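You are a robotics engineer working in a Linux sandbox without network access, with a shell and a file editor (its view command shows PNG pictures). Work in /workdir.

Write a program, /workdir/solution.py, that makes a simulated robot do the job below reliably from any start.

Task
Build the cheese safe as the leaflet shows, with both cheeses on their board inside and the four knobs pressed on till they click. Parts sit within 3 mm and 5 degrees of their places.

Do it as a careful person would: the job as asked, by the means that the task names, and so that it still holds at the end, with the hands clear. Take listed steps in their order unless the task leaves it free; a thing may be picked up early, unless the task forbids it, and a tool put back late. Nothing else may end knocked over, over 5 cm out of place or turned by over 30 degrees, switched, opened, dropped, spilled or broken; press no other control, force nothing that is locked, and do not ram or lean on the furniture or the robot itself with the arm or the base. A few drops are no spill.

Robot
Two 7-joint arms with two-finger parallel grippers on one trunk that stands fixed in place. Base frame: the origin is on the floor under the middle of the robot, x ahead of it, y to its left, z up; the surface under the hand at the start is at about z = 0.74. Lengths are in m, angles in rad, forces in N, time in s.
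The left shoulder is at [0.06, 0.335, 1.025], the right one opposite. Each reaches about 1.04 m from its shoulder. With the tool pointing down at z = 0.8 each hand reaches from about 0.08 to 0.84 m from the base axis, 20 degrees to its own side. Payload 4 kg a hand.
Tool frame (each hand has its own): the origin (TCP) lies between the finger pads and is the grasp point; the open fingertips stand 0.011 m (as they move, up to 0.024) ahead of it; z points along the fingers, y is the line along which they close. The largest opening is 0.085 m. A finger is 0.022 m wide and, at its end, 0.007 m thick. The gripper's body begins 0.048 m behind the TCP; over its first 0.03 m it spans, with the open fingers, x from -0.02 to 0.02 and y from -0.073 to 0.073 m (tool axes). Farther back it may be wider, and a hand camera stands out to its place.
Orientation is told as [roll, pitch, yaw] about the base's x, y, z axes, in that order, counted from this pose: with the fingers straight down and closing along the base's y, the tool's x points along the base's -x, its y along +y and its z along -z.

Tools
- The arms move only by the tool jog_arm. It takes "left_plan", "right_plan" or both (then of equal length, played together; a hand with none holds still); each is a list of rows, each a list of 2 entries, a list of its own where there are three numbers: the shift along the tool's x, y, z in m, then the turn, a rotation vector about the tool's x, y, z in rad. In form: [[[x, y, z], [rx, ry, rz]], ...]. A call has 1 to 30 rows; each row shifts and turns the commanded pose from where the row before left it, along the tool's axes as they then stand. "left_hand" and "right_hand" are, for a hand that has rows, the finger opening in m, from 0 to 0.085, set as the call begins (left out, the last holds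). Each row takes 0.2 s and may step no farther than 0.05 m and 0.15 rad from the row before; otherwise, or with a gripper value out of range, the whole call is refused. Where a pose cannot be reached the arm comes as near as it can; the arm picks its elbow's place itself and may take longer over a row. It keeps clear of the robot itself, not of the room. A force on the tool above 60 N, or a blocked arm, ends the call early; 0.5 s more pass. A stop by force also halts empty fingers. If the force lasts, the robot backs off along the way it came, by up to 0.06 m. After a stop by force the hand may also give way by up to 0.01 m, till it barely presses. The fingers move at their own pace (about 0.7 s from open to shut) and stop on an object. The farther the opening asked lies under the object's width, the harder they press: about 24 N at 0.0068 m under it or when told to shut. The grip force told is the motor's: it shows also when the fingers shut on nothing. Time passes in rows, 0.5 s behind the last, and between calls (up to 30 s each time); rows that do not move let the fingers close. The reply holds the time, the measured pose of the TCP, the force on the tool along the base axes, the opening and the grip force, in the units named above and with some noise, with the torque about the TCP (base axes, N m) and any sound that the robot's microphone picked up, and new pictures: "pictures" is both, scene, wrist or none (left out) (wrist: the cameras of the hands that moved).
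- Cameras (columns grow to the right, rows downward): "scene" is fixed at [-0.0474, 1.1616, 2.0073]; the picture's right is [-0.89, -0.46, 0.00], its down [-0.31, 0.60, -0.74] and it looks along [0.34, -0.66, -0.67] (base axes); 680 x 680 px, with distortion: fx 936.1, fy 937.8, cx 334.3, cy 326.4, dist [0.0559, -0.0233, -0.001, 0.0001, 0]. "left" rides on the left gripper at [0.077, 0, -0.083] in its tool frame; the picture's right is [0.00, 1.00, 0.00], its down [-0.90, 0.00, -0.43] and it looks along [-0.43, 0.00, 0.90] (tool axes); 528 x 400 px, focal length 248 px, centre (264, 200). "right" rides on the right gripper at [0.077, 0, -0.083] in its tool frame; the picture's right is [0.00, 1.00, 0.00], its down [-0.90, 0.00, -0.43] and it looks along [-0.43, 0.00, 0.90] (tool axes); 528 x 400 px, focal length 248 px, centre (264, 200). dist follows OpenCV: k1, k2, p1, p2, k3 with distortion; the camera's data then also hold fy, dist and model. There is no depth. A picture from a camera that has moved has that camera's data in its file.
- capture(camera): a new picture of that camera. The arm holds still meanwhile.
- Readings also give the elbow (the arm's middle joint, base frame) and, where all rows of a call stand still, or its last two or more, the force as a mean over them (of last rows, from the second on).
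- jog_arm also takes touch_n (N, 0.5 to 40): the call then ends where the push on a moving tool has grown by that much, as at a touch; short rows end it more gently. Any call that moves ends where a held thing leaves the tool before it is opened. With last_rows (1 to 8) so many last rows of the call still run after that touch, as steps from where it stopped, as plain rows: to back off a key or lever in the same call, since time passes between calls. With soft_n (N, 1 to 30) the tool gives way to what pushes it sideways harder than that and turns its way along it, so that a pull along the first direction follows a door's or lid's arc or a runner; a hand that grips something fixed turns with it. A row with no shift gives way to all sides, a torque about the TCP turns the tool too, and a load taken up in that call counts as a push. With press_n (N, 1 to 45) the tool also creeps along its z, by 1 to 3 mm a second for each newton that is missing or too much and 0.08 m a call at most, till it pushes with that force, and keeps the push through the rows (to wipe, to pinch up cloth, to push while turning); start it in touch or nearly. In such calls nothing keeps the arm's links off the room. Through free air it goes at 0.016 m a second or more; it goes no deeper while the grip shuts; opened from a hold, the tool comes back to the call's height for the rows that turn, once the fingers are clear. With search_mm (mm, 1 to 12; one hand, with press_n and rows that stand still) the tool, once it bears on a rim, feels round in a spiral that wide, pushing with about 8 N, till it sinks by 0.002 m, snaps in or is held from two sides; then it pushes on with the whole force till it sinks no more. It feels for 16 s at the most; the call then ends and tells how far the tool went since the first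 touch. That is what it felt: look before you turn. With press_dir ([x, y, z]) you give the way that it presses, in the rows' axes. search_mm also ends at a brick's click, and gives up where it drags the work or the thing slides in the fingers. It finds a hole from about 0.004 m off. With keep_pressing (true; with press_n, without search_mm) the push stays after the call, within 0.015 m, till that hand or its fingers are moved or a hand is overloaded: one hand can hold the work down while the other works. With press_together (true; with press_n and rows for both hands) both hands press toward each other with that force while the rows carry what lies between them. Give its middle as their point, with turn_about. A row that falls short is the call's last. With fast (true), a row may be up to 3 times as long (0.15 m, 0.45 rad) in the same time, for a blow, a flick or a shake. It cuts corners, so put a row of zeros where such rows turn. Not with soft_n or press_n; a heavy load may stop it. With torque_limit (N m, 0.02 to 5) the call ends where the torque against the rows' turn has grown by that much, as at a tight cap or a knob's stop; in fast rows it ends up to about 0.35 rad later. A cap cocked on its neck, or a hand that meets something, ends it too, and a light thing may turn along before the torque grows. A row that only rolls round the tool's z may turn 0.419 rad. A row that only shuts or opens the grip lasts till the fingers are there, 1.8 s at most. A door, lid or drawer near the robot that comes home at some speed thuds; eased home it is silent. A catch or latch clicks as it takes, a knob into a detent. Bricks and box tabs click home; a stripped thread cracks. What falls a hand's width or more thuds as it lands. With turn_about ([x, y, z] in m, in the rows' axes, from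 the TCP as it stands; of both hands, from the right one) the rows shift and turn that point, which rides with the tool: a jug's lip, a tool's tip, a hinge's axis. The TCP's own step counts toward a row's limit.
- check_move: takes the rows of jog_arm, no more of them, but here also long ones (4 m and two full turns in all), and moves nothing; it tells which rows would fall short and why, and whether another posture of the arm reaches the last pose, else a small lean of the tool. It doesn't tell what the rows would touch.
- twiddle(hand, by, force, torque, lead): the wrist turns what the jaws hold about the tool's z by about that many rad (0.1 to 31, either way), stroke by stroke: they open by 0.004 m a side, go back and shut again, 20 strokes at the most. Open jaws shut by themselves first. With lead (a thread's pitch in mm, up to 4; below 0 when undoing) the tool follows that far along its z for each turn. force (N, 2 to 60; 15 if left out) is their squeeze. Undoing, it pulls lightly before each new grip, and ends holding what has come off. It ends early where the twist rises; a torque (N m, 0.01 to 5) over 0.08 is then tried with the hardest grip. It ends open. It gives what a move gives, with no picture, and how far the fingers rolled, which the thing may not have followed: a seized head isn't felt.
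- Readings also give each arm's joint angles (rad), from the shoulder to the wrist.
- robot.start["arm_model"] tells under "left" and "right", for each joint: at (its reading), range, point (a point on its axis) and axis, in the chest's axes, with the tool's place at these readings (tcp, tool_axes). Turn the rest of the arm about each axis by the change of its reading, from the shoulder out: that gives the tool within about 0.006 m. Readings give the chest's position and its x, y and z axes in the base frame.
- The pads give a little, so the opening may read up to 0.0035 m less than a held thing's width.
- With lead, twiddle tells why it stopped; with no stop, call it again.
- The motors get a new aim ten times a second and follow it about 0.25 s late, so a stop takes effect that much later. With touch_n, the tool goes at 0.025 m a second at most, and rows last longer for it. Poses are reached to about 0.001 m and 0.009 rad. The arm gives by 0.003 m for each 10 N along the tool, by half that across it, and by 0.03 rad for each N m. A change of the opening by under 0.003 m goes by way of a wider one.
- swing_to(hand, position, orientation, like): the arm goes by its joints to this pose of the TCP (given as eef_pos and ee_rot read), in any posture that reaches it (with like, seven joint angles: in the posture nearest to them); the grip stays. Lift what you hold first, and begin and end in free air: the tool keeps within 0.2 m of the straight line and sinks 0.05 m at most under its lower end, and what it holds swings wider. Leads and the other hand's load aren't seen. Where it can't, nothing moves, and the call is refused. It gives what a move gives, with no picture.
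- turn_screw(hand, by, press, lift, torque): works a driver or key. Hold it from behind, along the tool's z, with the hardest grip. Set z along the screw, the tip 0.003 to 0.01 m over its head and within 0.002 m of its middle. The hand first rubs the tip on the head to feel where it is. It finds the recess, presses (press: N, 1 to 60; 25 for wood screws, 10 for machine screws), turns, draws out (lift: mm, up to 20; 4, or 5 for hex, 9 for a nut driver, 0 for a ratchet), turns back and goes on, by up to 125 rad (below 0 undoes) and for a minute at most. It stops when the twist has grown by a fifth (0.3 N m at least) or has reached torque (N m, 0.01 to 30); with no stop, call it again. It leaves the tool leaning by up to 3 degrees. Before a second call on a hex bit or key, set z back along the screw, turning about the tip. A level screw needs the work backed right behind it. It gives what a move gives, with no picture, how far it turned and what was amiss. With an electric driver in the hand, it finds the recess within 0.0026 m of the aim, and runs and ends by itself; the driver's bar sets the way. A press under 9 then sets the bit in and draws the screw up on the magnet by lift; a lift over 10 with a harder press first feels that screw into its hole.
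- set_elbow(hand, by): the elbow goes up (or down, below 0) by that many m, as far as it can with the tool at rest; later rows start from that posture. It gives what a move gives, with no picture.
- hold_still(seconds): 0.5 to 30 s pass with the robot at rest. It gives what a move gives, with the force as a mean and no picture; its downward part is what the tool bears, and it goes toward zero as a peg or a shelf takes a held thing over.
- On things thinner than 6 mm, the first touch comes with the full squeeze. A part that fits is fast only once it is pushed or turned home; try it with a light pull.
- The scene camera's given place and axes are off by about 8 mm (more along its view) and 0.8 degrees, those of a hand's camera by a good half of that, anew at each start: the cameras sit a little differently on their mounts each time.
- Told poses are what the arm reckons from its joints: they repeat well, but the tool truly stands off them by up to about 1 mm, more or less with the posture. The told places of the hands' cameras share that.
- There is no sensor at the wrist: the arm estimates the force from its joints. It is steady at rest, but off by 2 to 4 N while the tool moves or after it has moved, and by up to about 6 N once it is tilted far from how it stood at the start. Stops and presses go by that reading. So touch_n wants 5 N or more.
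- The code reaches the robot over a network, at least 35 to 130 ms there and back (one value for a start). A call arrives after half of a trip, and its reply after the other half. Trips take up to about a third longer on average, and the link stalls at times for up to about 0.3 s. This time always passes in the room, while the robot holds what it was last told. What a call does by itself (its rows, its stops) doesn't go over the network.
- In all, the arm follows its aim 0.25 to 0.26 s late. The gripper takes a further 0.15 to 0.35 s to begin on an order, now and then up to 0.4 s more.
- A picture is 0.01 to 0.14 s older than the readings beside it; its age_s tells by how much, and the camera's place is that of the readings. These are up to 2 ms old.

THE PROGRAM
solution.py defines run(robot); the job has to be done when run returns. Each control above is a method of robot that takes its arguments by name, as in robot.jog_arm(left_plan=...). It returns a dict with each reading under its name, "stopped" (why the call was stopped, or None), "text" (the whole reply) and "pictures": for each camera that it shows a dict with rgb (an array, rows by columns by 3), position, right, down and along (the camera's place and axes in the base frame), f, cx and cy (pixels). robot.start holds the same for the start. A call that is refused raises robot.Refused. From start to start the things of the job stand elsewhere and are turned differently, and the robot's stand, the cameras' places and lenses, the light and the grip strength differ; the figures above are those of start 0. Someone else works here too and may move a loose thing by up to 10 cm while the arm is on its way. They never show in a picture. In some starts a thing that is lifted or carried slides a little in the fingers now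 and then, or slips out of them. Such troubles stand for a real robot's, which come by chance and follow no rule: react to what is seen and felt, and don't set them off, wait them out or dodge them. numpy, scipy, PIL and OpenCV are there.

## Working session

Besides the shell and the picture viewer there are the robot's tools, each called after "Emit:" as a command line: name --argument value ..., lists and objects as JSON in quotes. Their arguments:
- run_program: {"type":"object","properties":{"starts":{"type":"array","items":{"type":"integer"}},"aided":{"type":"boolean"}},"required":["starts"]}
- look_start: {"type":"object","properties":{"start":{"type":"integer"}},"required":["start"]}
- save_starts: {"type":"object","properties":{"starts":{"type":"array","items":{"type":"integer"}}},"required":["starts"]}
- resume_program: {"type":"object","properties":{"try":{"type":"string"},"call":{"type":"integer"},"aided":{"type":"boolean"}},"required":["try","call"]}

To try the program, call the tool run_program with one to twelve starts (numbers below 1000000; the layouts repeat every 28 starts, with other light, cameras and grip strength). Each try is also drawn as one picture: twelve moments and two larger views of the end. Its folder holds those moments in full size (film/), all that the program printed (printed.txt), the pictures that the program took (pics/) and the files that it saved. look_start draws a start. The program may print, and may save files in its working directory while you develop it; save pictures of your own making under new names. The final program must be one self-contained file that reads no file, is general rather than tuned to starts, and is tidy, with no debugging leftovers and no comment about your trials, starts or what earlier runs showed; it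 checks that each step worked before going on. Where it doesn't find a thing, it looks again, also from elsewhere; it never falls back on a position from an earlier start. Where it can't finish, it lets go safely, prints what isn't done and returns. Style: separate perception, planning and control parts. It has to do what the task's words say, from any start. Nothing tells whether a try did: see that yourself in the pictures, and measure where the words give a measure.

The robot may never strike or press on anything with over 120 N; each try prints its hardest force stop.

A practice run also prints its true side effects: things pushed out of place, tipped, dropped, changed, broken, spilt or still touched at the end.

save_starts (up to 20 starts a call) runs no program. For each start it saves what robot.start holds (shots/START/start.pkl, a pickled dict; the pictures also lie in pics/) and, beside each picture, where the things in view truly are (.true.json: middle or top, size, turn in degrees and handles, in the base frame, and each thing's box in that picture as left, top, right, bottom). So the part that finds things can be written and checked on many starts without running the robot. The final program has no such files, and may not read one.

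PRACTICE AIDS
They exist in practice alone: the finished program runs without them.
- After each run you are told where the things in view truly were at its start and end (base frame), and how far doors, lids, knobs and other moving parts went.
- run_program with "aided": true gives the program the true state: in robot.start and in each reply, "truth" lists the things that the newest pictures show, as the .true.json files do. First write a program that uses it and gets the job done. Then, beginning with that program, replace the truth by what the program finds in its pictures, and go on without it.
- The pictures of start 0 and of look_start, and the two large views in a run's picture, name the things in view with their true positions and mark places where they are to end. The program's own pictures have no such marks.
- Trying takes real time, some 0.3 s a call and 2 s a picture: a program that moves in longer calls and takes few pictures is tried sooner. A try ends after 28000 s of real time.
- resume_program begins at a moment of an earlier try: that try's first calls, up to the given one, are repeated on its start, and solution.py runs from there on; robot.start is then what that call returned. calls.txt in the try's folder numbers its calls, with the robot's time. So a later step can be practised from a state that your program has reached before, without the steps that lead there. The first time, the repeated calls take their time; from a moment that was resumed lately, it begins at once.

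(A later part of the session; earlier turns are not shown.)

View /workdir/dev/ends_045.png

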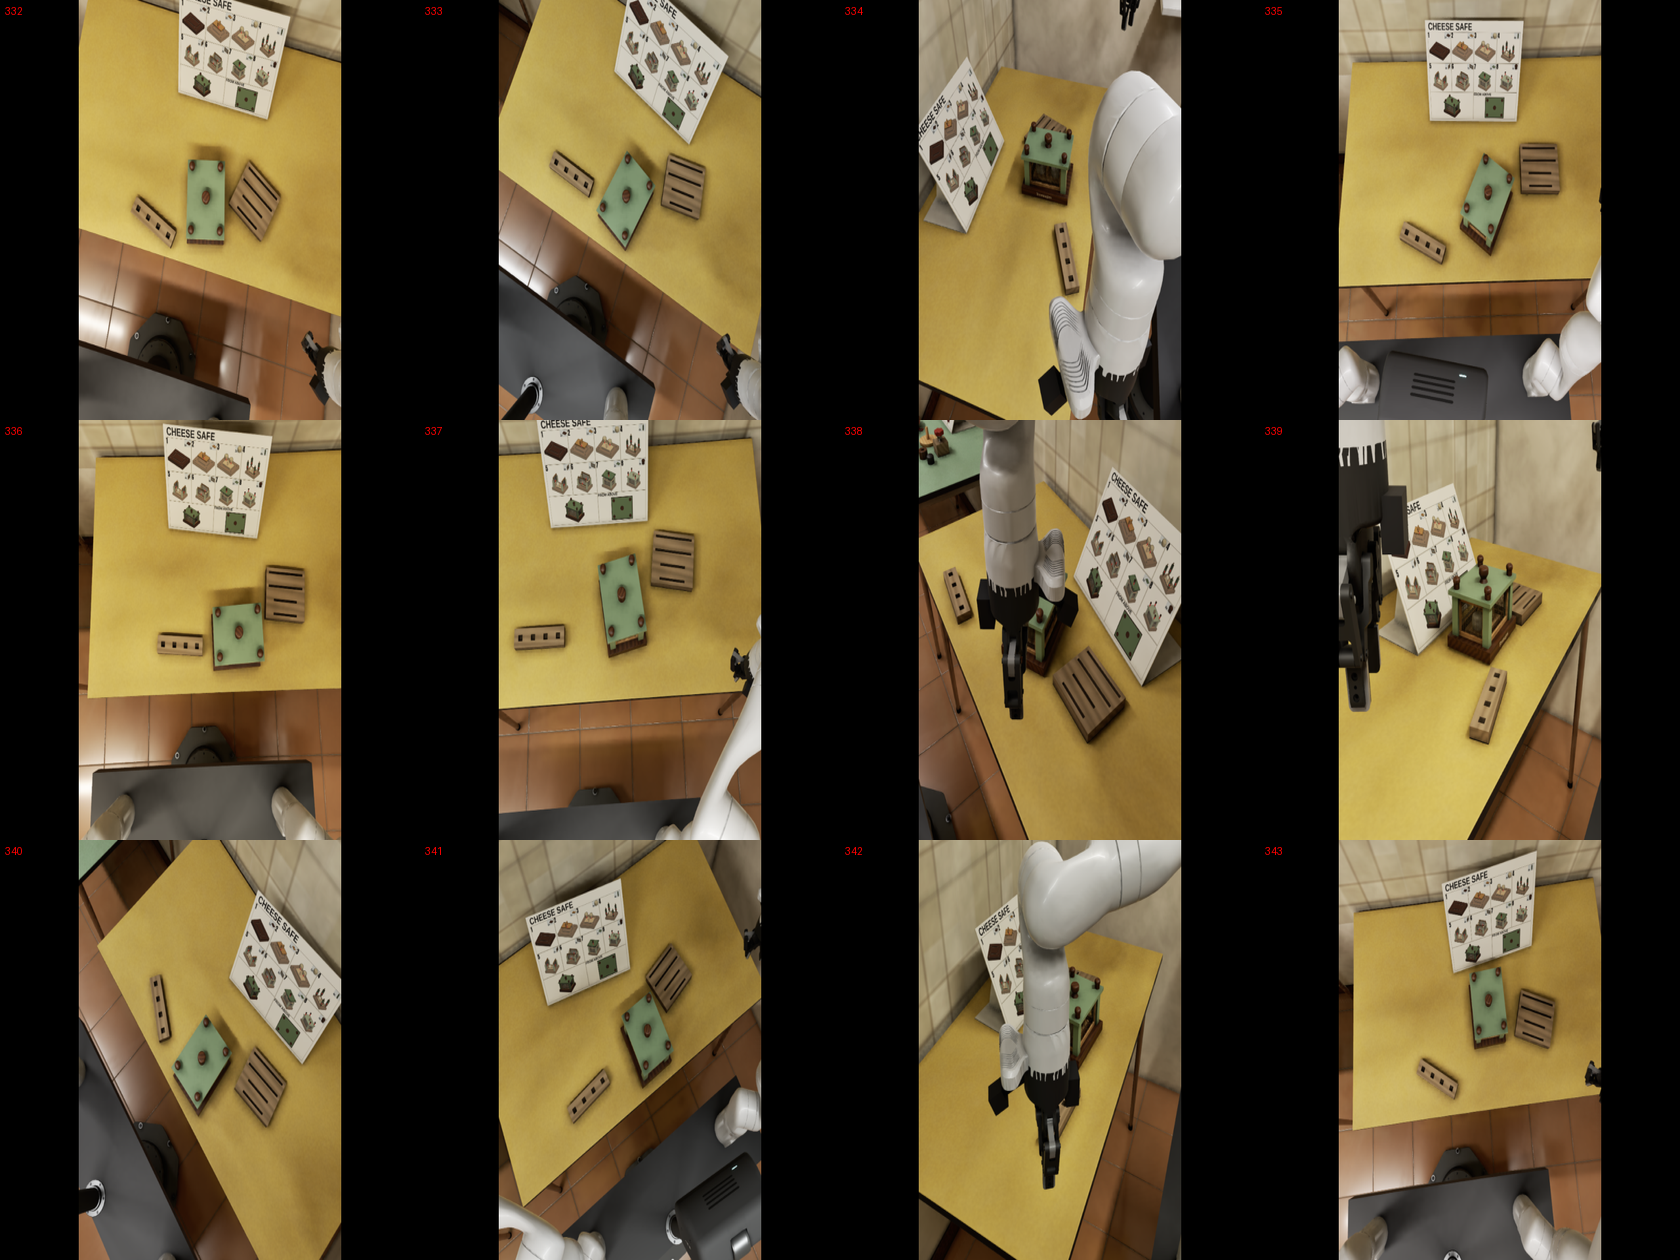

